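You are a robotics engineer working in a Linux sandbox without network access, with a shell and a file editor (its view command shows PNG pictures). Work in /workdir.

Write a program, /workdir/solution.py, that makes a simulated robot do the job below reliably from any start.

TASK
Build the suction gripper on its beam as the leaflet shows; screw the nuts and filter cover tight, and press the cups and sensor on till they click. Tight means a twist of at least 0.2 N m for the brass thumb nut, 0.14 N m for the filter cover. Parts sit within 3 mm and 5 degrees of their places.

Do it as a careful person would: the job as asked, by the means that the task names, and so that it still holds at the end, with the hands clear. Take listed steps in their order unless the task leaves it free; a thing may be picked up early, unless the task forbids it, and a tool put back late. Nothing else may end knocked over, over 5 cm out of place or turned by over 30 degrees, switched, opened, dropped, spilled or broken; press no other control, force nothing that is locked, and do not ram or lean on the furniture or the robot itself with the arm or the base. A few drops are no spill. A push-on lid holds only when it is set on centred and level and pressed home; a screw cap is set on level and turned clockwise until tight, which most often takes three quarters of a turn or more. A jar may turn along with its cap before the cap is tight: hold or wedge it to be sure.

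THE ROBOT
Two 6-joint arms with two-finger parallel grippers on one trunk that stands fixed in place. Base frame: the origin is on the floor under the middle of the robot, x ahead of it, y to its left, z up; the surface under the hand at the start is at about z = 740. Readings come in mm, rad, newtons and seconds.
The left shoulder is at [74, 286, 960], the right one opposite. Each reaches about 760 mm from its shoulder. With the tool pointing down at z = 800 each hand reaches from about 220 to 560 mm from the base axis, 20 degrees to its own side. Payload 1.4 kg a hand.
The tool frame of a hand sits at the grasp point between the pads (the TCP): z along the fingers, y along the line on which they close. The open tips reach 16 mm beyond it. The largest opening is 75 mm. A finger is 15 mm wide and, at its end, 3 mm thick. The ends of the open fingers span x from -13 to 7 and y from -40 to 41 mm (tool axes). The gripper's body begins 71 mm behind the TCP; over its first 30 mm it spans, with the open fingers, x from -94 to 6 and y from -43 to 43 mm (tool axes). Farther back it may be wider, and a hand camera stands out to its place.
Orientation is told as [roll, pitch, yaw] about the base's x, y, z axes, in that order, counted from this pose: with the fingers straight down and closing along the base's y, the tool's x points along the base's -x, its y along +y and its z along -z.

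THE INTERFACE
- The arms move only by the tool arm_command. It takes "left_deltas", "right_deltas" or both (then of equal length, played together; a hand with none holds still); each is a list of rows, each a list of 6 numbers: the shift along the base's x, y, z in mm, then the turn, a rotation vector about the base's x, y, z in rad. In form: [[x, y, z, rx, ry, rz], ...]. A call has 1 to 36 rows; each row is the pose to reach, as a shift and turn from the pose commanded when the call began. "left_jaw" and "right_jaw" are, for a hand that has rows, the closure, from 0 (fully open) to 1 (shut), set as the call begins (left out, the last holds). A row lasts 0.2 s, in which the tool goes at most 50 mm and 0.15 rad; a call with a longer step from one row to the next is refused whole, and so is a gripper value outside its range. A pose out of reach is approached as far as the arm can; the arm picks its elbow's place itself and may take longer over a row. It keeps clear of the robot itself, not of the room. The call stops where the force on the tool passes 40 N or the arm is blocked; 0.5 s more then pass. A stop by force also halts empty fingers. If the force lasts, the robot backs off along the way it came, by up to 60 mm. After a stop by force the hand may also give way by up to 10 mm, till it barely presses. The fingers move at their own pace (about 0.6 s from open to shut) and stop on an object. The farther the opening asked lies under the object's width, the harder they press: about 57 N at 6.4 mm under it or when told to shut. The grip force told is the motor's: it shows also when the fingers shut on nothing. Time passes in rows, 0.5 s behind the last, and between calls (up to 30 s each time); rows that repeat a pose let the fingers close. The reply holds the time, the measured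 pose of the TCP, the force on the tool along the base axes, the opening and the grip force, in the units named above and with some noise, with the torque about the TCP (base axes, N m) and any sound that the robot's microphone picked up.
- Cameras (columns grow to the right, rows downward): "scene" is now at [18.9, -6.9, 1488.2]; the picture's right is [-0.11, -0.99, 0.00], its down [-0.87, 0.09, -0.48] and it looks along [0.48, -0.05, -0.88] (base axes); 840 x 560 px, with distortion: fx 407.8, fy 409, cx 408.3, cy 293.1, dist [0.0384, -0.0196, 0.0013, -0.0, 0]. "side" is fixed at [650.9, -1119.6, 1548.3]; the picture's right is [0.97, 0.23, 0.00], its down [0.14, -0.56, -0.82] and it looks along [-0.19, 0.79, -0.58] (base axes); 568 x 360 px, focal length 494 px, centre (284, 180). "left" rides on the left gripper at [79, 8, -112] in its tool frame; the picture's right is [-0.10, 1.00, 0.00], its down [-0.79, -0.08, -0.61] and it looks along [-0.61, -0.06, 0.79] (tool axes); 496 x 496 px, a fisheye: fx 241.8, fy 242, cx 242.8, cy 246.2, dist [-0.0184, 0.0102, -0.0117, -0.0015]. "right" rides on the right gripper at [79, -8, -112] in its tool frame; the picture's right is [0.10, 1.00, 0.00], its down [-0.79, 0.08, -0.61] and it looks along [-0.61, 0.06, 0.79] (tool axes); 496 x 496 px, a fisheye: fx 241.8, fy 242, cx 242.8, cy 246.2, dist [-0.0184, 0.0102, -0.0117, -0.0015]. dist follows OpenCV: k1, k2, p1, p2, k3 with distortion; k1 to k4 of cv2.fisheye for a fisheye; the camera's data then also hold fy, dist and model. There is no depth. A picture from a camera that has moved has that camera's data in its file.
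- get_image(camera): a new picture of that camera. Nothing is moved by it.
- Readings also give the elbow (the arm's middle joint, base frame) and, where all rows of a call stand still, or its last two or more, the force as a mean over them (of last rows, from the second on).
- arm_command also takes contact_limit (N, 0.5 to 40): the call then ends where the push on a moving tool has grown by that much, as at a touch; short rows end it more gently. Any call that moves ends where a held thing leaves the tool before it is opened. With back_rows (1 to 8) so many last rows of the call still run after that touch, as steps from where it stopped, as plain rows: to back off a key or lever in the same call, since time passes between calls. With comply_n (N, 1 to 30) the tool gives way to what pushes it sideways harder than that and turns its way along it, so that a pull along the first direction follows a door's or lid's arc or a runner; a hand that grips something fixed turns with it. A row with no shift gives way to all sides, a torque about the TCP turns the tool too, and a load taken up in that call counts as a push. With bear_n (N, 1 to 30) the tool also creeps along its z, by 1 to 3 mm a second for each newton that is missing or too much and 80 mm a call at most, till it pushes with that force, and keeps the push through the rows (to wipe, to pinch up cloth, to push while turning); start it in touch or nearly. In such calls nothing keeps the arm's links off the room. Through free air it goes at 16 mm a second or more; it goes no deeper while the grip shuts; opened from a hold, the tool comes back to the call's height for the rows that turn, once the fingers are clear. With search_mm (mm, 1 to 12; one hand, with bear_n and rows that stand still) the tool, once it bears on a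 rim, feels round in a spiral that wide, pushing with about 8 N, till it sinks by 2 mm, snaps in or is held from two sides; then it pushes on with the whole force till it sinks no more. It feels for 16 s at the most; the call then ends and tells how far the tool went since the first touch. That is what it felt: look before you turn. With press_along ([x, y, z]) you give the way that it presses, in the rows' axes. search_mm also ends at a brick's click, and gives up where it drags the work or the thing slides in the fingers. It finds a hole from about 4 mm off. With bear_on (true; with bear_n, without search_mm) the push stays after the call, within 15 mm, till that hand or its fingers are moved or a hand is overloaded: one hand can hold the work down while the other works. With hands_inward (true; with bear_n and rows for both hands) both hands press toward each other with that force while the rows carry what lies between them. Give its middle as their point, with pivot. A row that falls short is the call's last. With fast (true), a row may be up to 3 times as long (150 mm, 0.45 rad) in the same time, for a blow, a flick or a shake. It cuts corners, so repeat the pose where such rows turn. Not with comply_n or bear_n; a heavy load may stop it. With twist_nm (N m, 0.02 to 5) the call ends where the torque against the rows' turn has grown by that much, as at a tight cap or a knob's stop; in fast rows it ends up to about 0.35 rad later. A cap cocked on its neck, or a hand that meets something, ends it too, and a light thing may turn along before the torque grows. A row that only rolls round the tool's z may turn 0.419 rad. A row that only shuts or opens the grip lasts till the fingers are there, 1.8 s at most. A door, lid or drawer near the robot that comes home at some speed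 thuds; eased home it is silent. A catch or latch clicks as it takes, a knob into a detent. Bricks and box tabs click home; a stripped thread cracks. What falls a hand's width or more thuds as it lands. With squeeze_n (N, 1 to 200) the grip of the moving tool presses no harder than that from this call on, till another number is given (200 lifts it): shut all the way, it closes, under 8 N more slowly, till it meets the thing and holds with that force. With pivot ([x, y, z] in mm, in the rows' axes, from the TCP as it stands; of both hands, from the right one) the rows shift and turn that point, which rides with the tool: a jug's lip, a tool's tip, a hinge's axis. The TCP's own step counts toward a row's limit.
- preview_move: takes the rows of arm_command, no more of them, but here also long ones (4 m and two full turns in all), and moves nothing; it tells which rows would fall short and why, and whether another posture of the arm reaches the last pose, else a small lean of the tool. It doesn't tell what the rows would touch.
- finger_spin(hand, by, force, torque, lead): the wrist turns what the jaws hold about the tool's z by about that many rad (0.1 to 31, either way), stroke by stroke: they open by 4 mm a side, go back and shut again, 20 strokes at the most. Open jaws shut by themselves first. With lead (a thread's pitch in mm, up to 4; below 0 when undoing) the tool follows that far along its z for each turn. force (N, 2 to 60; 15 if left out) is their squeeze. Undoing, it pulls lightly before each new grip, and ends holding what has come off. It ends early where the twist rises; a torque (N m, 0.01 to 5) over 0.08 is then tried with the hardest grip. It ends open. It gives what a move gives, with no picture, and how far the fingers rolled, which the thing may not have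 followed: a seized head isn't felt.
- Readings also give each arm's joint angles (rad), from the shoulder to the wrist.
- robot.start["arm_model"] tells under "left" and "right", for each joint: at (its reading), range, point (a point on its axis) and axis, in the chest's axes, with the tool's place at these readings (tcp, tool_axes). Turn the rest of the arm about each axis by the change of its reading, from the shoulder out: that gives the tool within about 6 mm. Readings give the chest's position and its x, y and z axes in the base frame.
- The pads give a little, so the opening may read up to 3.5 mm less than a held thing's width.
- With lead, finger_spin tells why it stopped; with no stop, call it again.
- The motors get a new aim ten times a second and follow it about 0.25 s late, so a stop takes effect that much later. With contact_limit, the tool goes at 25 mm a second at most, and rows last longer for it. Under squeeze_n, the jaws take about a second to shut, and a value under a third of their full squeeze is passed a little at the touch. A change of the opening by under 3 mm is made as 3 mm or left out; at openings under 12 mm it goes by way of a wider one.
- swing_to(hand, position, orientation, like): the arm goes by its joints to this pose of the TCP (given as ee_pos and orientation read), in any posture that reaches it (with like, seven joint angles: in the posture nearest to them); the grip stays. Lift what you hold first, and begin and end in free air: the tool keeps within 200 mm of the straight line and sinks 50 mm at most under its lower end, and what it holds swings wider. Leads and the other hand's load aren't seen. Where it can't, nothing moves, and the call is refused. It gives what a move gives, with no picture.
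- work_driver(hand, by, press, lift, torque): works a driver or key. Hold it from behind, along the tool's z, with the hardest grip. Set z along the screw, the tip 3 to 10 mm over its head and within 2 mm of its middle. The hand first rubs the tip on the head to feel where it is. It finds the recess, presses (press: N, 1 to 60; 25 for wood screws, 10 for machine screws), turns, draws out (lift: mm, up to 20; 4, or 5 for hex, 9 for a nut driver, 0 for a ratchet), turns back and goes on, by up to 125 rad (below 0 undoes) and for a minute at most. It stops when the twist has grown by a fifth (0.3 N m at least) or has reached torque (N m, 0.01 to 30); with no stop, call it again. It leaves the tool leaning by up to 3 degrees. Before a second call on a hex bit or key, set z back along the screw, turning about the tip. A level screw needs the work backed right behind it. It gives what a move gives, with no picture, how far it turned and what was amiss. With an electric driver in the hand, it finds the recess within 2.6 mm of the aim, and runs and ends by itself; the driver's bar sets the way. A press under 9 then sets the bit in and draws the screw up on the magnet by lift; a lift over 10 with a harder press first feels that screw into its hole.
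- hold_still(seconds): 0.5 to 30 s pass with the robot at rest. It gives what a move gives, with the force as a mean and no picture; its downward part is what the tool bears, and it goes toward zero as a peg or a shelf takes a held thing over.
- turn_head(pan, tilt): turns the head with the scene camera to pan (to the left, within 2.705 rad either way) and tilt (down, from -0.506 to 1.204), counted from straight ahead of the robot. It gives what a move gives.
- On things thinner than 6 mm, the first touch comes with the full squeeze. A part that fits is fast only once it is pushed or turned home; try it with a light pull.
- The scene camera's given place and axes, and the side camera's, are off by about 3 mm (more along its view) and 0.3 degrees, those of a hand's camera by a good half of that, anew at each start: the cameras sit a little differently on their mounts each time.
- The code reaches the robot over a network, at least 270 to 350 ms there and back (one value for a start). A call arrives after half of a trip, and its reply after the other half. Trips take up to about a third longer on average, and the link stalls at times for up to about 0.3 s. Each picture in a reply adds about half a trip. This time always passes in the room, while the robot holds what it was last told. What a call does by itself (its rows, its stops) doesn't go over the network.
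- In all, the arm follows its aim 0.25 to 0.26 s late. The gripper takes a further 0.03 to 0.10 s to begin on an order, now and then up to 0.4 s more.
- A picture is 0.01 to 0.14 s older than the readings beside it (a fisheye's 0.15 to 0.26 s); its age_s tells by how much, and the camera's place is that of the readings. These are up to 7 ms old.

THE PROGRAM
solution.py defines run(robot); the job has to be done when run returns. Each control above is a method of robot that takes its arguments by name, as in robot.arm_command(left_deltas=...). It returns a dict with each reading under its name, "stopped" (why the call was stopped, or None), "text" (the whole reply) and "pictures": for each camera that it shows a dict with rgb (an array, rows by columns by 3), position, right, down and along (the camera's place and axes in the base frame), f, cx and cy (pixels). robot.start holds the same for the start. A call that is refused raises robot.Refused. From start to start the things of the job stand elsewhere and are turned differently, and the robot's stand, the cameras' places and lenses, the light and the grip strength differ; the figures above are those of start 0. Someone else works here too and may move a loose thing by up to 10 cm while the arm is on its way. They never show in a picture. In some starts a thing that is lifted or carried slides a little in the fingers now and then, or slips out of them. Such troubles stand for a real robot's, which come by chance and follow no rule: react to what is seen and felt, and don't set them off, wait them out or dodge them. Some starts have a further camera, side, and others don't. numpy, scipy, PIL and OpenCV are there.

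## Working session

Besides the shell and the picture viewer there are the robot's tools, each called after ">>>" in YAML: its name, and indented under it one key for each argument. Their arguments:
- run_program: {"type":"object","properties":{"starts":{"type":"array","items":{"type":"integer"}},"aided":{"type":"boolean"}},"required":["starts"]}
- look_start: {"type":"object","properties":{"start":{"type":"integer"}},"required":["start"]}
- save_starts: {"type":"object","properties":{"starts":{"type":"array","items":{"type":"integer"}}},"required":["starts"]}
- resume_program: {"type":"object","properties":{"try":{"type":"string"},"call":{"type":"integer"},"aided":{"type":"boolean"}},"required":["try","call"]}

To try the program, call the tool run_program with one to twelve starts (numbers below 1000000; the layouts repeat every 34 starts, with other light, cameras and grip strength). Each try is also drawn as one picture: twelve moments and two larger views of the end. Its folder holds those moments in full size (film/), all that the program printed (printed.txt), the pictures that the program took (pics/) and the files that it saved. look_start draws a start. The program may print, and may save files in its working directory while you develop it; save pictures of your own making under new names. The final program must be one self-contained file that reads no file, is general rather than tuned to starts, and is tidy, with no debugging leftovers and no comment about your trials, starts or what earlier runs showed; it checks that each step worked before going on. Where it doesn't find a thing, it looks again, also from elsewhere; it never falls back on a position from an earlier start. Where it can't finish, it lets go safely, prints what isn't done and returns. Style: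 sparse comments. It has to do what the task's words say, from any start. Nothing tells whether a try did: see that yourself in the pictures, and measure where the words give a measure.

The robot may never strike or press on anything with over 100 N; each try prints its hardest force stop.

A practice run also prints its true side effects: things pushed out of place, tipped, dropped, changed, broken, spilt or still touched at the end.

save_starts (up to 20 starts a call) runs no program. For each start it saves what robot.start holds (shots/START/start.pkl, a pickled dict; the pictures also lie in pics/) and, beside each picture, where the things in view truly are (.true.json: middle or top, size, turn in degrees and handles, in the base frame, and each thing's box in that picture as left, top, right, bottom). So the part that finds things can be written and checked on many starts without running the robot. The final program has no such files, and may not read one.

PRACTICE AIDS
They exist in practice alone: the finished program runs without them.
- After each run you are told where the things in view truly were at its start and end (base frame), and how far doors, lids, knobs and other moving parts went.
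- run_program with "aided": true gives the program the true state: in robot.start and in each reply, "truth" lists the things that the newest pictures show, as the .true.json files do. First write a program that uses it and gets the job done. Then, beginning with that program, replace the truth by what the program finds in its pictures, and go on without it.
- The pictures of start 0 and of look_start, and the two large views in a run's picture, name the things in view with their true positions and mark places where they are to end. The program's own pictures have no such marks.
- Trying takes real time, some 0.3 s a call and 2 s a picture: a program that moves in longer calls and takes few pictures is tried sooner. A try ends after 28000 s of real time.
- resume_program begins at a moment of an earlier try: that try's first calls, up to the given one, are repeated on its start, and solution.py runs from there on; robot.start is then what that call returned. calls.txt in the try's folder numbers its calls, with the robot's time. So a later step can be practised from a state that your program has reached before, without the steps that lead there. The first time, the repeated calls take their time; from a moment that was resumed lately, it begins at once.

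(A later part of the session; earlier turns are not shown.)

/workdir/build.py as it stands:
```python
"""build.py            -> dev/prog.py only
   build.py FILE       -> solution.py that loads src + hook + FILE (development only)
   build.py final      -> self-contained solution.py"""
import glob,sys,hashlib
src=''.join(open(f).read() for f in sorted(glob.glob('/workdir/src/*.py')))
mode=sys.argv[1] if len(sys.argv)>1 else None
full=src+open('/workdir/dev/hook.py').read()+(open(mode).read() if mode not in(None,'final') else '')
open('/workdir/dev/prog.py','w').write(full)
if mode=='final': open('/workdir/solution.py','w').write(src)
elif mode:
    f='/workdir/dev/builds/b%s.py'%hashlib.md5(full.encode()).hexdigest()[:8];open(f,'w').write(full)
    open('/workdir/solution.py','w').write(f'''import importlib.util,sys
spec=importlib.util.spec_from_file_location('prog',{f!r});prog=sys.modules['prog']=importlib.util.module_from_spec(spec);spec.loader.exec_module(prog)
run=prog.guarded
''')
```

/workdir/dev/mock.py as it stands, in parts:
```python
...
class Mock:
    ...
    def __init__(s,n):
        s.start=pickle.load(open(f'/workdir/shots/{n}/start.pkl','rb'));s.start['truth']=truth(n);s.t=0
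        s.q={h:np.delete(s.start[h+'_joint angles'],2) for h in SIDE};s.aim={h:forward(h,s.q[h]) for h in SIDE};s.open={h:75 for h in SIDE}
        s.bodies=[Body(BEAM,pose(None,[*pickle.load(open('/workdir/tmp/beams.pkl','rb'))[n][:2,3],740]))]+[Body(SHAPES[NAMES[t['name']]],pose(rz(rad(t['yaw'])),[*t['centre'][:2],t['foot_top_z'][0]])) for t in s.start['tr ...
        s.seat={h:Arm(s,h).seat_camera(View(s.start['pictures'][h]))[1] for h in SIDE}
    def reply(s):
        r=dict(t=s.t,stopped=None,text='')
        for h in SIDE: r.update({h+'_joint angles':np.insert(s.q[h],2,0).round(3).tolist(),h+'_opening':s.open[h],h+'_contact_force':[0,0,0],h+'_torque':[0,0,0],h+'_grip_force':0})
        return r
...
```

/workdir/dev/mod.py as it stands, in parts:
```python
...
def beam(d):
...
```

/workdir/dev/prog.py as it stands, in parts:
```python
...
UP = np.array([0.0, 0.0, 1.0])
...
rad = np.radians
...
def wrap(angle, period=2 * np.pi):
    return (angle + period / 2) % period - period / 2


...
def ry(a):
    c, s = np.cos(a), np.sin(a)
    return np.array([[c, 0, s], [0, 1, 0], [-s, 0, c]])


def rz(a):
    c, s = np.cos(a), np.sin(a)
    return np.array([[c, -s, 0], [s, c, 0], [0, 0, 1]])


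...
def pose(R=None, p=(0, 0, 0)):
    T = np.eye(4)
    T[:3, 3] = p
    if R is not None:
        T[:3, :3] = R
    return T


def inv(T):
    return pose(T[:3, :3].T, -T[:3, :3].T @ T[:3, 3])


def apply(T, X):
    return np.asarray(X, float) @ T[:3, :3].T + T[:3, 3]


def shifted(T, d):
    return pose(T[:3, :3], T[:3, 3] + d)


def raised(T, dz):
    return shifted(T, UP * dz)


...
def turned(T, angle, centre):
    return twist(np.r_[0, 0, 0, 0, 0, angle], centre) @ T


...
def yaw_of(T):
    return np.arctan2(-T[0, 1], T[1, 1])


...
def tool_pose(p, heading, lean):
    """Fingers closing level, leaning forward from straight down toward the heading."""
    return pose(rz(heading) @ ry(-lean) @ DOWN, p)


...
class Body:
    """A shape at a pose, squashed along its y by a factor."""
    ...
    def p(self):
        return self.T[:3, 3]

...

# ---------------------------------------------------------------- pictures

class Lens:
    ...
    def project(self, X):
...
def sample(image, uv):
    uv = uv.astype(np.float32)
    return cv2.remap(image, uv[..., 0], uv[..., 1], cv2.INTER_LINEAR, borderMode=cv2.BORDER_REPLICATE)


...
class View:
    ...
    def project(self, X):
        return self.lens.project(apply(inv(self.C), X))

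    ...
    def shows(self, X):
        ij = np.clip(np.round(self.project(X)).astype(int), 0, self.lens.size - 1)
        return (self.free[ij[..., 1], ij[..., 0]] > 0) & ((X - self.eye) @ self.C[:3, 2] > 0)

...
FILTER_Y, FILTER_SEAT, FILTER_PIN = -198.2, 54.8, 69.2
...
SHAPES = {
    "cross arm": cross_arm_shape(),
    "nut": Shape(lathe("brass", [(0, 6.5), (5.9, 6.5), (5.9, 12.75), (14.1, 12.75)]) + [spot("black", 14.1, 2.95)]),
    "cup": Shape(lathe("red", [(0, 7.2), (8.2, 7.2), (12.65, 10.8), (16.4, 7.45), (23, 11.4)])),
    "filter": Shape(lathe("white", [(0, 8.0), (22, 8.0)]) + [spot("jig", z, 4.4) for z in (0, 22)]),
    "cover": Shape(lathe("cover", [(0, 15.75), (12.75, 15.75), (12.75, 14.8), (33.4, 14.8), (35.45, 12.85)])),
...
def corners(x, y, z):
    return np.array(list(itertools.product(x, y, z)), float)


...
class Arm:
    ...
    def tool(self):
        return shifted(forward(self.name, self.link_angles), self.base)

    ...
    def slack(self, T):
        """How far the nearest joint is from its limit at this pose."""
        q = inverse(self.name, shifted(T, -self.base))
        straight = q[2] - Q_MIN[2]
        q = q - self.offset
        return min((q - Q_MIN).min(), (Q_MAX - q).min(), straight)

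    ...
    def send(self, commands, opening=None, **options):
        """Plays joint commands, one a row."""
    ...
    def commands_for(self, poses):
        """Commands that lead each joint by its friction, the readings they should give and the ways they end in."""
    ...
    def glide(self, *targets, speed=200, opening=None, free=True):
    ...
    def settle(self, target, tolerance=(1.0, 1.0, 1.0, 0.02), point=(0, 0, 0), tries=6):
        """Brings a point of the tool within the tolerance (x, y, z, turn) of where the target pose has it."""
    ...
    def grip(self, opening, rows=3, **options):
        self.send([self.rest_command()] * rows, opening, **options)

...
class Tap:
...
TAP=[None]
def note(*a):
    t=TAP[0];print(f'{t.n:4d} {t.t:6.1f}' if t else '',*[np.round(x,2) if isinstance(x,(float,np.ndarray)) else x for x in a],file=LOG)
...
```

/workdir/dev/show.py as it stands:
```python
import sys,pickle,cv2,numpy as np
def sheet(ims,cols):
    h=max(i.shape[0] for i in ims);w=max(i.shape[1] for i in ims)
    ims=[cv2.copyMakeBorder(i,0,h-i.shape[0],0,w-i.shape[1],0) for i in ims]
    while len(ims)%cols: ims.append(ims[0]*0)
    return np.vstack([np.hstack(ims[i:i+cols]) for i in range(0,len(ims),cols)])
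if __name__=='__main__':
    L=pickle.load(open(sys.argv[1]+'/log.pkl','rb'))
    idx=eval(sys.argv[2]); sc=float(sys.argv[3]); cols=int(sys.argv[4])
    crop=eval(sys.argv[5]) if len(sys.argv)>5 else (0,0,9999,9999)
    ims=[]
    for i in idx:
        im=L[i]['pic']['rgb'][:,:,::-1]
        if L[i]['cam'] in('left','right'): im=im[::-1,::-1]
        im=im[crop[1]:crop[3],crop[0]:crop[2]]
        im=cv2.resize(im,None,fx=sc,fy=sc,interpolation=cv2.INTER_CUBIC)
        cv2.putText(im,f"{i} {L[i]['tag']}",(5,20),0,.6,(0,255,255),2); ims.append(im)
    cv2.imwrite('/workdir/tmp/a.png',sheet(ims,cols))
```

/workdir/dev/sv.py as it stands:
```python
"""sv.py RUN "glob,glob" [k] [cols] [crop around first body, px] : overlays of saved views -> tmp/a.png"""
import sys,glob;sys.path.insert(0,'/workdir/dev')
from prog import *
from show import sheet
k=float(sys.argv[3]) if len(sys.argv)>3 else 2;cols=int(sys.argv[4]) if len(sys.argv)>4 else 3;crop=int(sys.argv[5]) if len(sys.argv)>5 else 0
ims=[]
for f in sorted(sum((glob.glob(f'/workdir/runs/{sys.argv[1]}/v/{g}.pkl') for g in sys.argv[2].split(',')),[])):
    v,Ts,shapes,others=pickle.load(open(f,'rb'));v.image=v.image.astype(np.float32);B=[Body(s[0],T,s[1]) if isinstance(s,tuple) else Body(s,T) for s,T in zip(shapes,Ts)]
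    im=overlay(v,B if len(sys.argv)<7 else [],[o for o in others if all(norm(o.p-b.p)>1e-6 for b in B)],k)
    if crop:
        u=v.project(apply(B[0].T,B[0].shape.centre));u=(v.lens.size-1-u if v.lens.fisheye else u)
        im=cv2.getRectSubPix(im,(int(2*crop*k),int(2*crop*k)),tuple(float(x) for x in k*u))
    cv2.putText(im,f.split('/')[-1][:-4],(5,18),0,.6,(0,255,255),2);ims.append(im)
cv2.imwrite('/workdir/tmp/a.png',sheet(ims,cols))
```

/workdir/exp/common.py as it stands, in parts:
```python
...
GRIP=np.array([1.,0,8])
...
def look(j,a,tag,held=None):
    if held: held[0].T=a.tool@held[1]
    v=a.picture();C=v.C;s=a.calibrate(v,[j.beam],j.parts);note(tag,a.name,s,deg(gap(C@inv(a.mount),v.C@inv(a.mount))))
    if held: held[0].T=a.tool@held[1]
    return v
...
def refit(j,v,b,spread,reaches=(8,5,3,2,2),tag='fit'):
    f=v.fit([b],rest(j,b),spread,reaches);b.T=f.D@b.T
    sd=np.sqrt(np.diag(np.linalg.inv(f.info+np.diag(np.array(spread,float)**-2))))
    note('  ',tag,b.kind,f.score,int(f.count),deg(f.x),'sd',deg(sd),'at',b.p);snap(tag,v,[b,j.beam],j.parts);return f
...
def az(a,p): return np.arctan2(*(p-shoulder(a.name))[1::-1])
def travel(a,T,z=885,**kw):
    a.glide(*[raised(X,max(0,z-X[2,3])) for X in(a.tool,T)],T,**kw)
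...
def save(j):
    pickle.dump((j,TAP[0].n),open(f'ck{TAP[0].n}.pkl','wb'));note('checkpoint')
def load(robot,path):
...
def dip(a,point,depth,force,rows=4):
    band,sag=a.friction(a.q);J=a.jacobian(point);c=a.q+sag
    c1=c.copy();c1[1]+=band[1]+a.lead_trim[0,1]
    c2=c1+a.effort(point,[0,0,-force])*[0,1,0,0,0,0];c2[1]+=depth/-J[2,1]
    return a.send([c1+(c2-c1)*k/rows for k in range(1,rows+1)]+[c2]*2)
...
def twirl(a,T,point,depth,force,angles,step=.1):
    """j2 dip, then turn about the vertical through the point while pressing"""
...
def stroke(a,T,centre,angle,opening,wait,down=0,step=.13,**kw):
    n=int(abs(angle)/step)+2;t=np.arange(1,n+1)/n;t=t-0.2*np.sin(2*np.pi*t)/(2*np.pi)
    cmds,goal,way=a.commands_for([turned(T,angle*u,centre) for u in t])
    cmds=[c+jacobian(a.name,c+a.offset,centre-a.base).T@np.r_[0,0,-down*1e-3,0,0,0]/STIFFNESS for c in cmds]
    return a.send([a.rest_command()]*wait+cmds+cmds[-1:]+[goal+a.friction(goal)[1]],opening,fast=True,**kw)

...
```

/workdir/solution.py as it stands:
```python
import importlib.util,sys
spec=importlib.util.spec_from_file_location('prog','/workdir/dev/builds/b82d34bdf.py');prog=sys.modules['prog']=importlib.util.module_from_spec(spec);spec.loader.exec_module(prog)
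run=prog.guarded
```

>>> resume_program:
  try: "runs/030_start0"
  call: 255
  aided: true

```text
start 0: the program ran to its end; ended at 802 s after 108 calls; force stops 0; side effects: gr bowl is still touched; picture: runs/031_start0/film.png
truly, at the start (base frame, mm): blue cross arm middle [405.0, -115.0, 763.0], turned 9.0 degrees; blue cross arm middle [310.0, 76.0, 763.0], turned -177.0 degrees; blue cross arm middle [464.0, 390.0, 763.0], turned -78.0 degrees; blue cross arm middle [340.0, 307.0, 763.0], turned 0.0 degrees; white filter element middle [619.0, -170.0, 751.0], turned -147.0 degrees; brass thumb nut middle [623.0, 378.0, 747.0], turned 13.0 degrees; red suction cup middle [541.0, -432.0, 751.0], turned -36.0 degrees; red suction cup middle [660.0, -262.0, 751.0], turned 101.0 degrees; brass thumb nut middle [556.0, 32.0, 747.0], turned 22.0 degrees; red suction cup middle [293.0, -297.0, 751.0], turned 53.0 degrees; red suction cup middle [359.0, 77.0, 751.0], turned 28.0 degrees; brass thumb nut middle [296.0, 233.0, 747.0], turned 169.0 degrees; red suction cup middle [572.0, -247.0, 751.0], turned 80.0 degrees; red suction cup middle [246.0, -141.0, 751.0], turned -121.0 degrees; brass thumb nut middle [644.0, 333.0, 747.0], turned 169.0 degrees; red suction cup middle [402.0, 167.0, 751.0], turned 134.0 degrees
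truly, at the end (base frame, mm): blue cross arm middle [493.0, -161.0, 798.0], turned -89.0 degrees; blue cross arm middle [310.0, 76.0, 763.0], turned -177.0 degrees; blue cross arm middle [464.0, 390.0, 763.0], turned -78.0 degrees; blue cross arm middle [493.0, 115.0, 798.0], turned -88.0 degrees; white filter element middle [492.0, -221.0, 806.0], turned -148.0 degrees; brass thumb nut middle [623.0, 378.0, 747.0], turned 13.0 degrees; red suction cup middle [541.0, -432.0, 751.0], turned -36.0 degrees; red suction cup middle [660.0, -262.0, 751.0], turned 101.0 degrees; brass thumb nut middle [556.0, 32.0, 747.0], turned 22.0 degrees; red suction cup middle [293.0, -297.0, 751.0], turned 53.0 degrees; red suction cup middle [359.0, 77.0, 751.0], turned 28.0 degrees; brass thumb nut middle [493.0, 116.0, 803.0], turned 144.0 degrees; red suction cup middle [572.0, -247.0, 751.0], turned 80.0 degrees; red suction cup middle [246.0, -141.0, 751.0], turned -121.0 degrees; brass thumb nut middle [644.0, 333.0, 747.0], turned 169.0 degrees; red suction cup middle [549.0, 117.0, 825.0], turned 127.0 degrees
```

```bash
cd /workdir; cat runs/031_start0/log.txt | cut -c1-200; python3 dev/sv.py 031_start0 "*_on,*held,*_cup,*_filter" 3 5 48
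```

```text
 260  623.3 over [ 0.37  0.04 22.24] F [ 0.43 -0.59 -0.3 ] 0.3
 261  625.4 dip [ 2.43  0.06 21.18] F [-4.6   0.14  3.21] 0.2
 262  626.8 press 6 [ 1.22  0.05 19.88] F [-0.74  0.28  4.21] 0.2
 263  626.8 on left 0.66 [ 1.14 -0.4   1.15 -0.11 -0.34  0.01]
 263  626.8 [([551.0, 116.0, 826.0], 7, 127.0, [813.0, 840.0])] [([494.0, 115.0, 799.0], 1, -88.0, [774.0, 823.0])]
 264  628.9 press 9 [ 2.41  1.06 20.92] F [-0.49  0.18  5.35] 0.2
 265  628.9 on left 0.64 [-0.18 -0.42 -0.15 -0.   -0.03 -0.07]
 265  628.9 [([551.0, 117.0, 826.0], 6, 127.0, [813.0, 839.0])] [([494.0, 115.0, 799.0], 1, -88.0, [774.0, 824.0])]
 266  630.9 press 12 [ 1.88  0.55 18.29] F [-2.76  0.55  8.21] 0.2
 267  630.9 on left 0.51 [ 0.34 -0.25  0.26 -0.03 -0.11 -0.04]
 267  630.9 [([553.0, 116.0, 824.0], 3, 127.0, [812.0, 836.0])] [([495.0, 115.0, 799.0], 4, -88.0, [771.0, 827.0])]
 268  632.9 press 15 [ 2.46  0.43 17.97] F [-1.13 -0.16 11.4 ] 0.2
 269  632.9 on left 0.53 [ 0.08 -0.12  0.04 -0.01 -0.04 -0.02]
 269  632.9 [([553.0, 116.0, 823.0], 4, 127.0, [811.0, 836.0])] [([495.0, 115.0, 799.0], 4, -88.0, [771.0, 827.0])]
 270  634.9 press 18 [ 1.75  0.34 16.81] F [-1.46 -0.3  14.18] 0.2
 271  634.9 on left 0.53 [ 0.57 -0.2   0.39 -0.05 -0.16 -0.01]
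 271  634.9 [([553.0, 117.0, 823.0], 4, 127.0, [811.0, 835.0])] [([495.0, 115.0, 799.0], 4, -88.0, [771.0, 827.0])]
 272  636.9    ! heard=snap
 272  636.9 press 21 [ 1.67  0.35 15.71] F [-0.05  0.64 17.33] 0.2
 273  636.9 on left 0.53 [ 0.72 -0.15  0.79 -0.05 -0.2   0.01]
 273  636.9 [([553.0, 117.0, 823.0], 4, 127.0, [810.0, 835.0])] [([495.0, 115.0, 799.0], 4, -88.0, [771.0, 827.0])]
 274  639.0 press 24 [ 1.68  0.46 15.66] F [-2.23  0.52 20.43] 0.2
 275  639.0 on left 0.52 [ 1.35 -0.38  1.04 -0.1  -0.35  0.01]
 275  639.0 [([553.0, 117.0, 823.0], 4, 127.0, [810.0, 835.0])] [([495.0, 115.0, 799.0], 4, -88.0, [771.0, 827.0])]
 276  641.0 press 28 [ 0.74  0.62 13.54] F [-2.01  0.17 24.08] 0.2
 277  641.0 on left 0.52 [ 1.71 -0.3   1.7  -0.11 -0.42  0.03]
 277  641.0 [([553.0, 117.0, 822.0], 4, 127.0, [810.0, 835.0])] [([495.0, 115.0, 799.0], 4, -88.0, [771.0, 827.0])]
 278  643.1 ease 16.8 [ 5.48  0.96 18.39] F [-3.54 -0.23 14.6 ] 0.2
 279  644.3 ease 8.4 [ 6.42  0.97 19.61] F [-4.79 -0.59  6.4 ] 0.2
 280  645.6 ease 0 [ 7.8   0.98 22.11] F [-6.07  0.    0.  ] 0.3
 283  649.9 open left 0.0 [ 0.  0.  0.  0.  0. -0.]
 283  649.9    cup cup 0.24 93 [-0.05  0.05 -0.43 -0.01 -0.05  0.  ] sd [0.84 0.62 1.31 1.06 1.11 0.01] at [549.78 119.94 814.04]
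 283  649.9 cup height [0.22 0.12 0.52] [([549.0, 117.0, 825.0], 0, 127.0, [814.0, 837.0])]
 284  654.7 checkpoint
 286  657.6 cal right 0.79 [-0.72  0.67  0.47  0.07  0.13 -0.06]
 288  662.0 cal right 0.76 [ 0.65 -1.28  0.41 -0.06 -0.07 -0.06]
 290  667.6 cal right 0.78 [0.08 1.45 0.33 0.14 0.01 0.17]
 292  672.2 cal right 0.75 [-0.48  0.56 -0.53 -0.09  0.05  0.31]
 294  676.2 over right 0.57 [ 2.63  0.29  1.98  0.07 -0.35 -0.11]
 294  676.2    over filter 0.52 111 [ 3.25  7.65  0.    0.   -0.    0.  ] sd [0.35 0.27 0.01 0.01 0.01 0.01] at [ 622.25 -162.35  740.  ]
 296  679.1 near right 0.0 [ 0.  0.  0. -0. -0.  0.]
 296  679.1    near filter 0.05 114 [-0.5  -0.28 -0.    0.   -0.   -0.  ] sd [1.07 0.77 0.01 0.01 0.01 0.01] at [ 621.75 -162.63  740.  ]
 296  679.1    free z [-0.19 -0.16 -0.16]
 299  684.8 at grasp [-0.28 -0.31 -0.12  0.19 -0.73  0.  ]
 300  686.8 closed 15.6 9.3 [ 0.34 -0.15  0.38  0.22 -0.86  0.01]
 301  689.3 opening 15.6
 303  693.0 aim right 0.75 [ 0.48 -1.97  0.43  0.01 -0.05 -0.56]
 303  693.0    free [-0.5   0.16  0.97 -0.04  0.03  0.  ]
 303  693.0    held filter 0.26 74 [ 0.32  0.21  0.47 -0.04  0.06  0.  ] at [ 489.54 -220.76  816.15]
 303  693.0 off [-4.12 -3.04 21.35]
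 305  695.6 aim right 0.59 [-1.03  1.31 -0.45 -0.03  0.15  0.37]
 305  695.6    free [-0.44  0.2   0.96 -0.04  0.03  0.  ]
 305  695.6    held filter 0.26 74 [ 0.33  0.22  0.49 -0.05  0.06  0.  ] at [ 491.45 -216.32  811.71]
 305  695.6 off [-2.21  1.4  16.91]
 309  702.0 hover [ 0.48 -0.03 16.38] tilt [-0.07  0.64] F [ 1.71 -0.12 -1.1 ] 15.6
 310  705.3  twirl [ 0.99 -1.   13.5 ] tilt [-0.38  0.19] F [2.61 0.32 0.6 ] 15.6
 314  712.1 hover [-1.69  0.03 17.2 ] tilt [0.37 0.03] F [1.89 0.86 0.6 ] 15.6
 315  715.4  twirl [-4.16  0.01 14.3 ] tilt [0.59 0.07] F [2.33 0.47 4.5 ] 15.6
 319  722.2 hover [ 2.54 -0.03 16.97] tilt [-0.09  0.06] F [ 0.46 -0.8   0.6 ] 15.6
 320  725.4  twirl [ 0.78 -0.11  9.58] tilt [0.4  0.11] F [3.66 0.53 0.4 ] 15.6
 321  727.5 down [ 0.14 -0.23 -0.88] tilt [0.31 0.02] F [-0.2  -0.28  5.79] 15.6
 322  729.1 press 6 [ 0.14 -0.23 -0.87] tilt [0.31 0.02] F [0.78 0.05 5.97] 15.6
 323  730.8 press 10 [ 0.14 -0.23 -0.88] tilt [0.31 0.02] F [ 0.2  -0.15  7.68] 15.6
 324  732.4 press 14 [-0.98 -0.24 -2.27] tilt [0.53 0.06] F [ 1.41  0.1  10.93] 15.6
 325  734.1 relaxed [ 1.14 -0.23 -0.51] tilt [ 0.14 -0.02] F [-0.48  0.16  2.89] 15.6
 328  738.0 open right 0.76 [ 0.62  0.22  1.13  0.06 -0.14 -0.06]
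 328  738.0    filter filter 0.58 109 [ 0.01 -0.27  0.24  0.24  0.17 -0.  ] sd [0.84 0.35 0.9  0.95 1.05 0.01] at [ 493.68 -217.99  795.04]
 328  738.0 height [ 0.01 -0.27  0.24] [([492.0, -221.0, 806.0], 0, -151.0, [795.0, 817.0])]
 328  738.0 checkpoint
 330  742.3 over right 0.63 [ 1.5   0.29  0.94  0.22 -0.29 -0.06]
 330  742.3    over cover 0.83 153 [-0.13  1.32  0.   -0.    0.    0.  ] sd [0.21 0.16 0.01 0.01 0.01 0.01] at [ 360.24 -369.24  740.  ]
 332  745.2 near right 0.8 [-0.35 -0.02 -0.28  0.08  0.09 -0.08]
 332  745.2    near cover 0.76 137 [-0.92 -0.74  0.    0.    0.   -0.  ] sd [0.25 0.15 0.01 0.01 0.01 0.01] at [ 359.32 -369.98  740.  ]
 332  745.2    free z [-0.53  0.08  0.53]
 335  750.7 at grasp [ 0.4   0.76 -0.41  0.06  0.08  0.21]
 336  752.7 closed 30.4 22.3 [ 0.36  0.6  -0.41  0.01  0.1   0.19]
 337  755.2 opening 30.4
 339  758.9 aim right 0.74 [-1.26  1.97 -0.39  0.08  0.25  0.41]
 339  758.9    free [ 0.47  0.22  0.06 -0.01  0.01  0.  ]
 339  758.9    held cover 0.8 72 [ 0.26  0.17  0.25 -0.01  0.    0.  ] at [ 490.86 -214.66  829.04]
 339  758.9 off [-2.8   3.06 40.54]
 341  761.5 aim right 0.48 [ 1.29 -0.21  0.99  0.12 -0.27 -0.29]
 341  761.5    free [ 0.6   0.3  -0.01  0.06  0.03  0.  ]
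 341  761.5    held cover 0.82 73 [ 0.28  0.2   0.28  0.04 -0.03  0.  ] at [ 496.14 -216.81  823.47]
 341  761.5 off [ 2.47  0.91 34.97]
 344  767.7 checkpoint
 349  774.9 hover [0.86 0.16 8.37] tilt [-0.12 -0.05] F [ 0.84  0.15 -0.1 ] 30.4
 350  778.0  twirl [0.01 0.16 6.81] tilt [ 0.04 -0.02] F [2.9  0.26 4.3 ] 30.4
 352  781.9 hover [-1.8  -0.06  7.76] tilt [0.05 0.04] F [ 0.96 -0.28 -0.9 ] 30.4
 353  785.0  twirl [-2.63 -0.06  5.74] tilt [0.19 0.07] F [2.11 0.41 4.7 ] 30.4
 360  796.1 hover [1.99 0.12 8.7 ] tilt [ 0.24 -0.22] F [1.42 1.05 0.  ] 30.4
 361  799.2  twirl [-0.57  0.8   5.29] tilt [ 0.42 -0.08] F [ 3.4  -0.34  4.6 ] 30.4
 362  801.2 not in
 363  801.2 on right 0.72 [ 0.65 -0.93  0.84 -0.04 -0.13 -0.19]
 363  801.2 checkpoint
```

View /workdir/tmp/a.png

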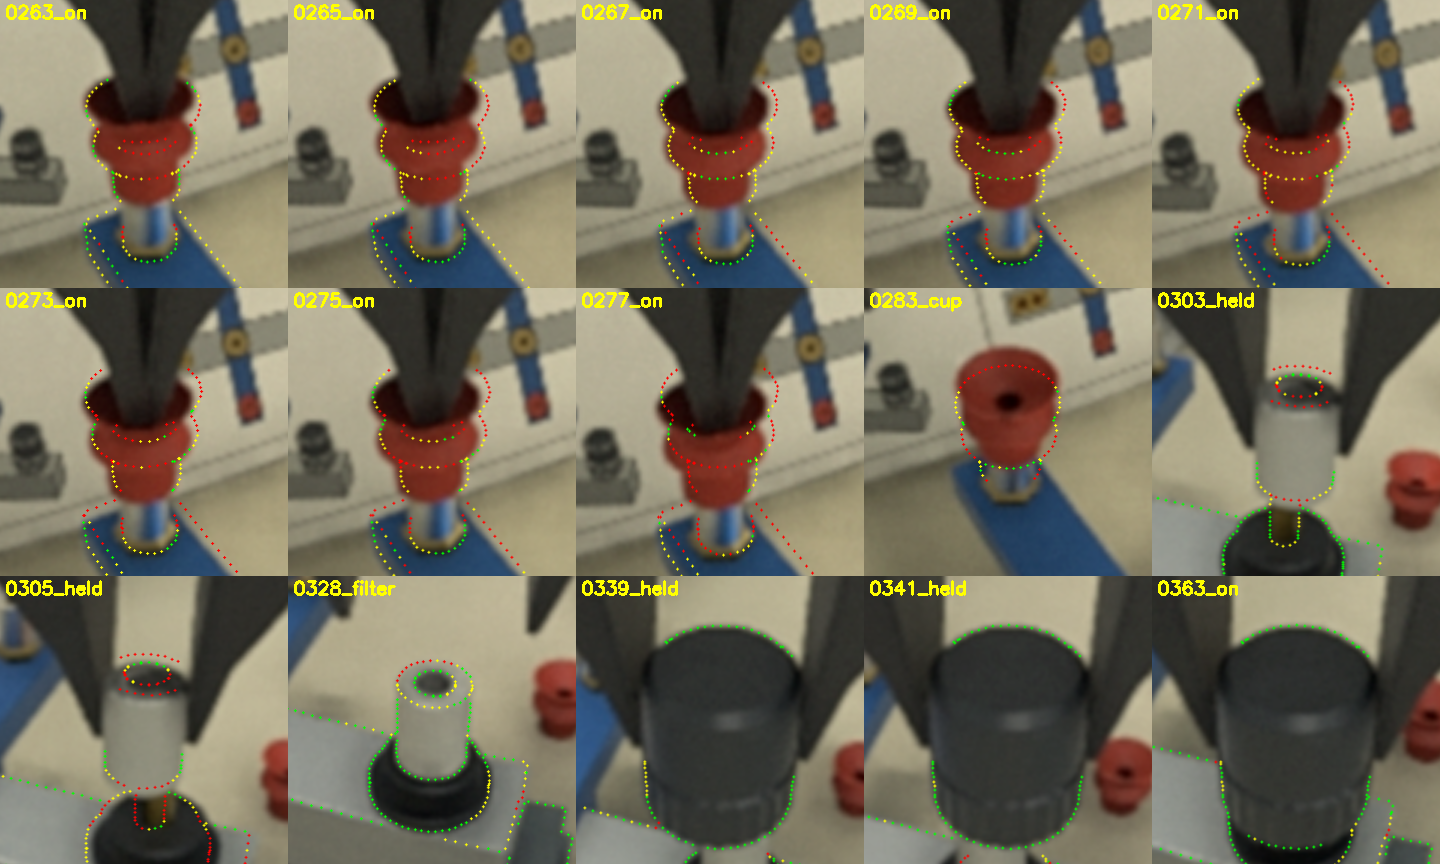

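```bash
cd /workdir; cat > exp/e19.py <<'EOF'
exec(open('/workdir/exp/common.py').read())
def run(robot):
    robot=TAP[0]=Tap(robot);j=load(robot,'031_start0/ck363.pkl')
    a=j.arms['right'];b,hold=j.held
    seat=lambda:j.beam.T@pose(None,(0,FILTER_Y,48.5))
    c=seat()[:3,3];h0=az(a,c)
    def G(h,z): return tool_pose(np.r_[c[:2],z],h,rad(15))@pose(None,-GRIP)
    def see():
        v=look(j,a,'open');refit(j,v,b,[1,1,3,.03,.03,1e-4],(5,3,2,2),'cover');note('cover at',b.p-c,np.degrees(b.T[:2,2]))
    b.T=a.tool@hold
    T=a.tool;twirl(a,shifted(T,np.r_[(c-b.p)[:2],0]),b.p,1,5,[.3,-.3,.3]);note('twirled',(a.tool@hold)[:3,3]-c,a.force)
    a.grip(0);a.grip(46);see()
    for k in range(8):
        h=yaw_of(a.tool);z=b.p[2]+24
        stroke(a,G(h,z),c,h0+rad(60)-h,46,1);h=yaw_of(a.tool)
        r=stroke(a,G(h,z),c,h0-rad(60)-h,0,5,down=3,squeeze_n=20,twist_nm=.15);note('turned',np.degrees(yaw_of(a.tool)-h),'grip pt',apply(a.tool,GRIP)-c,'F',a.force,a.reply['right_torque'],a.opening,a.reply['right_grip_force'])
        a.grip(0,rows=2);a.grip(46);see()
        if r['stopped']: break
    h=yaw_of(a.tool);z=b.p[2]+24;stroke(a,G(h,z),c,h0+rad(30)-h,46,1)
    save(j)
    a.grip(0,rows=6,squeeze_n=200);T0=a.tool
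    for ang in list(range(4,25,4))+[30]:
        cmds,goal,way=a.commands_for([turned(T0,-rad(ang),c)])
        r=a.send(cmds*4);note(ang,'turned',np.degrees(yaw_of(a.tool)-yaw_of(T0)),'F',a.force,r['right_torque'],'about',(np.array(r['right_torque'])+np.cross(a.tool[:3,3]-c,a.force)*1e-3)[2],a.opening)
        if r['stopped'] or r['right_torque'][2]>.55: break
    a.grip(0);a.grip(46);see();a.glide(raised(a.tool,50),speed=80,free=False);save(j)
    # sensor
    s=pickle.load(open('/workdir/tmp/refined.pkl','rb'))[1][-1];b=Body(SHAPES['sensor'],s.T.copy());b.kind='sensor';b.T[2,3]=749;j.parts.append(b)
    up=b.T[:3,2];hd=np.arctan2(up[1],up[0]);note('lens heading',np.degrees(hd),np.degrees(az(a,b.p)))
    def Gp(): 
        up=b.T[:3,2];return tool_pose(apply(b.T,[0,0,20])+UP*4,np.arctan2(up[1],up[0]),rad(-25))@pose(None,-GRIP)
    note('slack',a.slack(Gp()))
    travel(a,raised(Gp(),45),opening=52);v=look(j,a,'over');refit(j,v,b,[8,8,.01,1e-4,1e-4,.1],(12,8,5,3,2,2),'over')
    a.glide(raised(Gp(),12),speed=80);v=look(j,a,'near');refit(j,v,b,[2,2,.01,1e-4,1e-4,.03],tag='near')
    a.glide(Gp(),speed=50);a.settle(Gp());a.grip(0,rows=6,squeeze_n=30);note('closed',a.opening);hold=inv(a.tool)@b.T;hold[1,3]=0
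    a.glide(raised(a.tool,60),speed=80)
    S=pose(rz(hd),(400,-330,740));T=S@pose(ry(rad(0)))@inv(hold)
    T=min((pose(rz(hd+k)@ry(rad(u)),(400,-330,740))@inv(hold) for k in(0,np.pi) for u in(-18,18)),key=lambda T:abs(wrap(yaw_of(T)-hd))*5+abs(T[2,2]+.7))
    P=T@hold;low=apply(P,corners((-9,9),(-17,17),(0,30)))[:,2].min();T=raised(T,740.5-low)
    note('put',T[:3,2],a.slack(T),'cam',apply(T,[95,0,-122]))
    a.glide(raised(T,50));a.glide(raised(T,4),speed=60);v=look(j,a,'held',(b,hold));refit(j,v,b,[1,1,1,.03,.03,.03],(4,3,2,2),'held')
    dip(a,b.p,4,2);note('dip',a.force,(a.tool@hold)[:3,3]);a.grip(0);a.grip(52,rows=4)
    b.T=pose(rz(yaw_of(a.tool@hold)),np.r_[(a.tool@hold)[:2,3],740])
    a.glide(raised(a.tool,30),speed=60,free=False);v=look(j,a,'open');refit(j,v,b,[6,6,.01,1e-4,1e-4,.1],(12,8,5,3,2,2),'stood');save(j)
EOF
python3 build.py exp/e19.py
```

```text
(no output)
```

>>> resume_program:
  try: "runs/031_start0"
  call: 363
  aided: true

```text
start 0: the program ran to its end; ended at 988 s after 73 calls; force stops 0; side effects: none; picture: runs/032_start0/film.png
truly, at the start (base frame, mm): blue cross arm middle [405.0, -115.0, 763.0], turned 9.0 degrees; blue cross arm middle [310.0, 76.0, 763.0], turned -177.0 degrees; blue cross arm middle [464.0, 390.0, 763.0], turned -78.0 degrees; blue cross arm middle [340.0, 307.0, 763.0], turned 0.0 degrees; white filter element middle [619.0, -170.0, 751.0], turned -147.0 degrees; brass thumb nut middle [623.0, 378.0, 747.0], turned 13.0 degrees; red suction cup middle [541.0, -432.0, 751.0], turned -36.0 degrees; red suction cup middle [660.0, -262.0, 751.0], turned 101.0 degrees; brass thumb nut middle [556.0, 32.0, 747.0], turned 22.0 degrees; red suction cup middle [293.0, -297.0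, 751.0], turned 53.0 degrees; red suction cup middle [359.0, 77.0, 751.0], turned 28.0 degrees; brass thumb nut middle [296.0, 233.0, 747.0], turned 169.0 degrees; red suction cup middle [572.0, -247.0, 751.0], turned 80.0 degrees; red suction cup middle [246.0, -141.0, 751.0], turned -121.0 degrees; brass thumb nut middle [644.0, 333.0, 747.0], turned 169.0 degrees; red suction cup middle [402.0, 167.0, 751.0], turned 134.0 degrees
truly, at the end (base frame, mm): blue cross arm middle [493.0, -161.0, 798.0], turned -89.0 degrees; blue cross arm middle [310.0, 76.0, 763.0], turned -177.0 degrees; blue cross arm middle [464.0, 390.0, 763.0], turned -78.0 degrees; blue cross arm middle [493.0, 115.0, 798.0], turned -88.0 degrees; white filter element middle [493.0, -221.0, 806.0], turned -148.0 degrees; brass thumb nut middle [623.0, 378.0, 747.0], turned 13.0 degrees; red suction cup middle [541.0, -432.0, 751.0], turned -36.0 degrees; red suction cup middle [660.0, -262.0, 751.0], turned 101.0 degrees; brass thumb nut middle [556.0, 32.0, 747.0], turned 22.0 degrees; red suction cup middle [293.0, -297.0, 751.0], turned 53.0 degrees; red suction cup middle [359.0, 77.0, 751.0], turned 28.0 degrees; brass thumb nut middle [493.0, 116.0, 803.0], turned 145.0 degrees; red suction cup middle [572.0, -247.0, 751.0], turned 80.0 degrees; red suction cup middle [246.0, -141.0, 751.0], turned -121.0 degrees; brass thumb nut middle [644.0, 333.0, 747.0], turned 169.0 degrees; red suction cup middle [549.0, 117.0, 825.0], turned 127.0 degrees
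```

```bash
cd /workdir; cat runs/032_start0/log.txt | cut -c1-200 | grep -v "open right"; python3 dev/sv.py 032_start0 "*" 3 5 48
```

```text
 364  806.6 twirled [-0.31 -1.32  5.93] [-0.8 -1.4  1.1]
 367  809.5    cover cover 0.57 112 [-0.15  0.31 -2.98 -0.45  0.04  0.  ] sd [0.63 0.44 0.7  1.02 1.3  0.01] at [ 492.9  -218.34  795.93]
 367  809.5 cover at [-0.76 -0.62  7.43] [0.81 0.58]
 369  819.6 turned -119.24 grip pt [ 0.49 -1.09 30.98] F [-2.5 -0.6  0. ] [0.09, -0.14, 0.06] 29.2 16.6
 372  822.3    cover cover 0.77 115 [ 0.2   0.5  -3.33  0.23 -0.51  0.  ] sd [0.57 0.54 0.6  1.17 1.15 0.01] at [ 493.1  -217.84  792.61]
 372  822.3 cover at [-0.57 -0.12  4.11] [0.3  0.35]
 374  835.4 turned -119.3 grip pt [ 1.38 -0.08 28.01] F [-0.9 -1.2 -0.3] [0.07, -0.13, 0.05] 29.2 16.3
 377  838.3    cover cover 0.77 115 [ 0.33  0.25 -0.49  0.08  0.01 -0.  ] sd [0.55 0.53 0.57 1.15 1.13 0.01] at [ 493.42 -217.58  792.12]
 377  838.3 cover at [-0.24  0.14  3.62] [0.31 0.27]
 379  852.6 turned -119.22 grip pt [-0.08 -0.65 26.81] F [ 1.5 -0.9 -0.4] [0.02, 0.08, 0.03] 29.1 17.3
 382  855.3    cover cover 0.77 116 [ 0.13 -0.11 -1.08  0.26 -0.1   0.  ] sd [0.57 0.52 0.59 1.19 1.15 0.01] at [ 493.55 -217.7   791.03]
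 382  855.3 cover at [-0.11  0.02  2.53] [0.22 0.01]
 384  867.3 turned -119.04 grip pt [ 0.63 -0.73 25.89] F [-0.2 -0.5  0. ] [0.05, -0.15, 0.07] 30.4 17.0
 387  870.0    cover cover 0.75 119 [ 0.05 -0.2  -0.38  0.22  0.09 -0.  ] sd [0.55 0.52 0.57 1.17 1.15 0.01] at [ 493.6  -217.89  790.66]
 387  870.0 cover at [-0.06 -0.17  2.16] [ 0.31 -0.22]
 389  882.7 turned -118.93 grip pt [ 0.78 -0.33 25.44] F [ 0.4 -0.1  1.8] [0.05, -0.11, 0.03] 28.9 16.5
 392  885.4    cover cover 0.72 121 [ 0.25 -0.01 -1.01  0.1   0.16 -0.  ] sd [0.56 0.54 0.58 1.16 1.14 0.01] at [ 493.85 -217.9   789.65]
 392  885.4 cover at [ 0.18 -0.18  1.15] [ 0.46 -0.31]
 394  898.1 turned -119.01 grip pt [-0.01 -0.19 24.24] F [-0.9 -1.   1.2] [-0.01, 0.0, 0.05] 29.2 16.1
 397  900.8    cover cover 0.71 127 [-0.13 -0.   -0.08 -0.12 -0.01  0.  ] sd [0.55 0.52 0.56 1.12 1.14 0.01] at [ 493.71 -217.9   789.57]
 397  900.8 cover at [ 0.05 -0.18  1.07] [ 0.46 -0.2 ]
 399  913.4 turned -118.84 grip pt [-0.06  1.41 25.76] F [ 1.8 -0.3  1.3] [0.03, -0.09, 0.04] 29.2 16.0
 402  916.1    cover cover 0.72 128 [ 0.    0.06 -0.38 -0.05 -0.13 -0.  ] sd [0.55 0.53 0.57 1.15 1.13 0.01] at [ 493.72 -217.84  789.19]
 402  916.1 cover at [ 0.05 -0.12  0.69] [ 0.33 -0.14]
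 404  929.2 turned -118.86 grip pt [-0.75 -0.32 24.29] F [-1.4 -0.7 -0.5] [-0.05, 0.1, 0.11] 29.2 16.4
 407  932.1    cover cover 0.72 127 [-0.13 -0.05 -0.65 -0.21  0.14  0.  ] sd [0.56 0.52 0.57 1.15 1.16 0.01] at [ 493.59 -217.88  788.54]
 407  932.1 cover at [-0.08 -0.16  0.04] [0.47 0.07]
 408  936.7 checkpoint
 410  940.4 4 turned -4.09 F [ 3.87  0.59 -0.3 ] [-0.01, -0.01, 0.07] about 0.07 29.1
 411  942.1 8 turned -7.89 F [ 4.28  0.96 -0.11] [-0.02, 0.14, 0.06] about 0.06 29.1
 412  943.7 12 turned -12.37 F [ 1.12 -0.34  3.97] [0.07, 0.13, 0.07] about 0.07 29.1
 413  945.4 16 turned -16.44 F [ 1.3  -0.5   1.75] [0.04, 0.06, 0.1] about 0.1 29.1
 414  947.0 20 turned -20.11 F [2.84 0.15 1.67] [0.01, 0.12, 0.09] about 0.09 29.1
 415  948.7 24 turned -24.13 F [3.61 0.3  1.7 ] [0.05, 0.2, 0.08] about 0.08 29.1
 416  950.3 30 turned -30.21 F [ 3.31 -0.72  1.21] [0.28, 0.29, 0.07] about 0.07 29.1
 419  953.2    cover cover 0.81 128 [ 0.14 -0.07  0.11  0.01  0.13 -0.  ] sd [0.68 0.31 0.53 0.71 1.39 0.01] at [ 493.73 -217.95  788.65]
 419  953.2 cover at [ 0.07 -0.23  0.15] [0.6  0.05]
 420  956.5 checkpoint
 420  956.5 lens heading -2.76 -26.64
 420  956.5 slack 0.54
 422  960.7 over right 0.53 [ 1.72  0.13  0.44  0.14 -0.44 -0.23]
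 422  960.7    over sensor 0.76 52 [-1.71  2.7   0.   -0.   -0.    0.08] sd [0.31 0.45 0.01 0.01 0.01 1.28] at [ 288.53 -412.82  749.  ]
 424  963.5 near right 0.84 [ 1.22 -0.25  0.23 -0.05 -0.24 -0.08]
 424  963.5    near sensor 0.6 52 [-1.64 -1.36  0.    0.   -0.   -0.17] sd [0.3  0.41 0.01 0.01 0.01 1.06] at [ 286.89 -414.18  749.  ]
 427  969.7 closed 33.3
 428  972.4 put [ 0.73 -0.03 -0.68] 0.33 cam [ 242.66 -322.96  783.2 ]
 431  979.5 held right 0.65 [ 0.02  0.9   0.31  0.34 -0.02  0.07]
 431  979.5    held sensor 0.71 60 [ 0.32  0.11  1.56 -0.06 -0.04 -0.02] sd [0.82 0.41 0.27 0.93 1.15 1.62] at [ 397.97 -328.48  747.9 ]
 432  982.1 dip [-1.12 -0.49  4.47] [ 393.69 -327.57  741.17]
 436  987.7    stood sensor 0.47 148 [ 1.14 -0.25  0.   -0.    0.    1.09] sd [0.52 0.24 0.01 0.01 0.01 2.14] at [ 395.67 -327.23  740.  ]
 436  987.7 checkpoint
```

View /workdir/tmp/a.png

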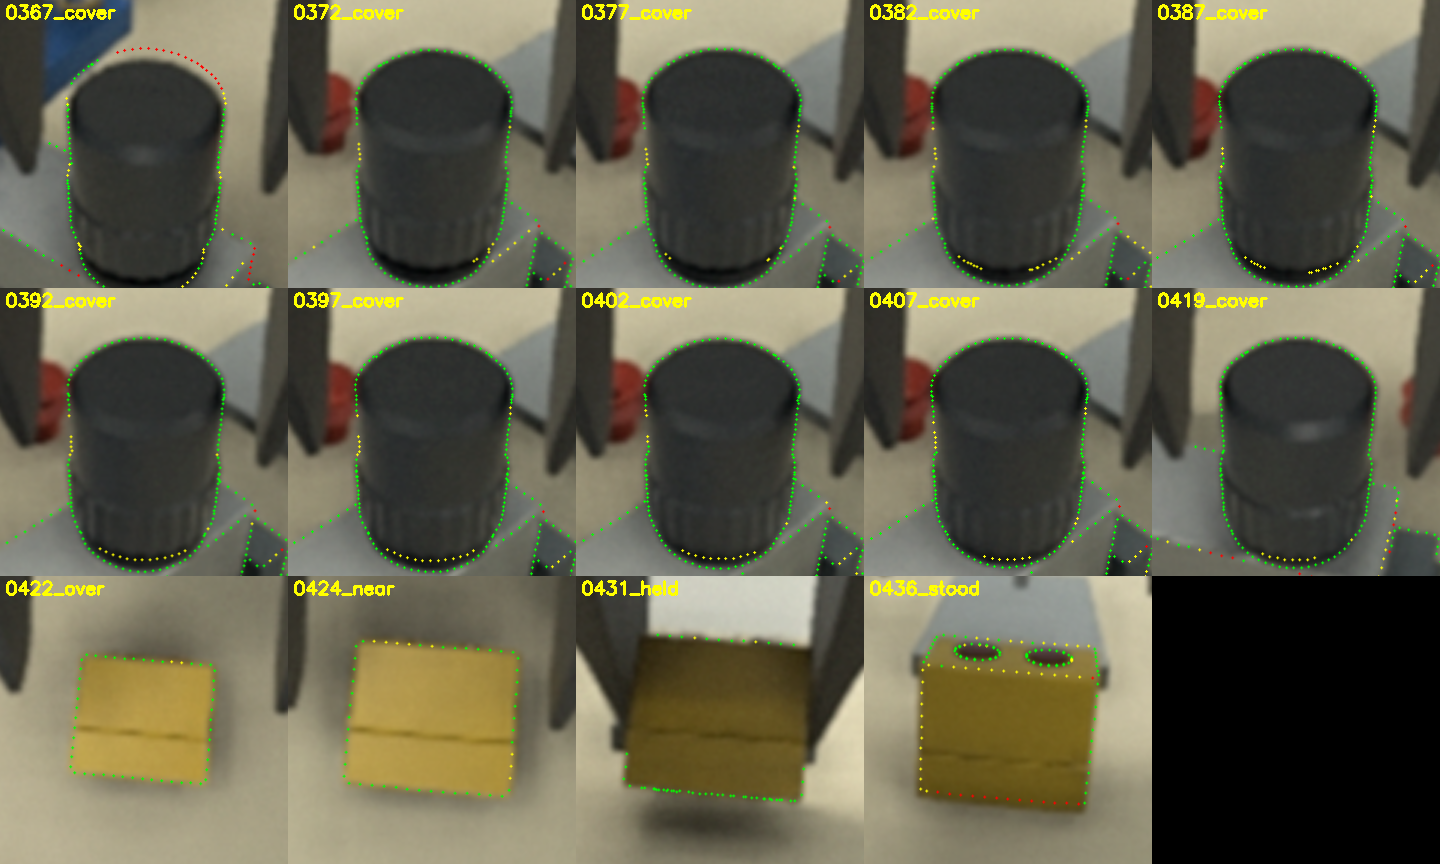

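```bash
cd /workdir; python3 build.py; cat > dev/top.py <<'EOF'
import sys;sys.path.insert(0,'/workdir/dev')
from prog import *
from show import sheet
ims=[];k=float(sys.argv[2])
for n in eval(sys.argv[1]):
    s=pickle.load(open(f'/workdir/shots/{n}/start.pkl','rb'));v=View(s['pictures']['scene'])
    X,Y=np.meshgrid(np.arange(900,150,-k),np.arange(560,-600,-k),indexing='ij')
    P=np.stack([X,Y,0*X+741],-1);im=np.clip(sample(v.image,v.project(P)),0,255).astype(np.uint8)[:,:,::-1].copy()
    im[~v.shows(P)]=0
    for x in range(200,901,100): cv2.line(im,(0,int((900-x)/k)),(8,int((900-x)/k)),(0,255,255));cv2.putText(im,str(x),(9,int((900-x)/k)+3),0,.3,(0,255,255))
    for y in range(-500,501,100): cv2.putText(im,str(y),(int((560-y)/k)-8,im.shape[0]-4),0,.3,(0,255,255))
    cv2.putText(im,str(n),(40,22),0,.7,(0,0,255),2);ims.append(im)
cv2.imwrite('/workdir/tmp/a.png',sheet(ims,int(sys.argv[3])))
EOF
python3 dev/top.py "[1,2,3,4,7,11,12,16,18]" 2.2 3
```

```text
(no output)
```

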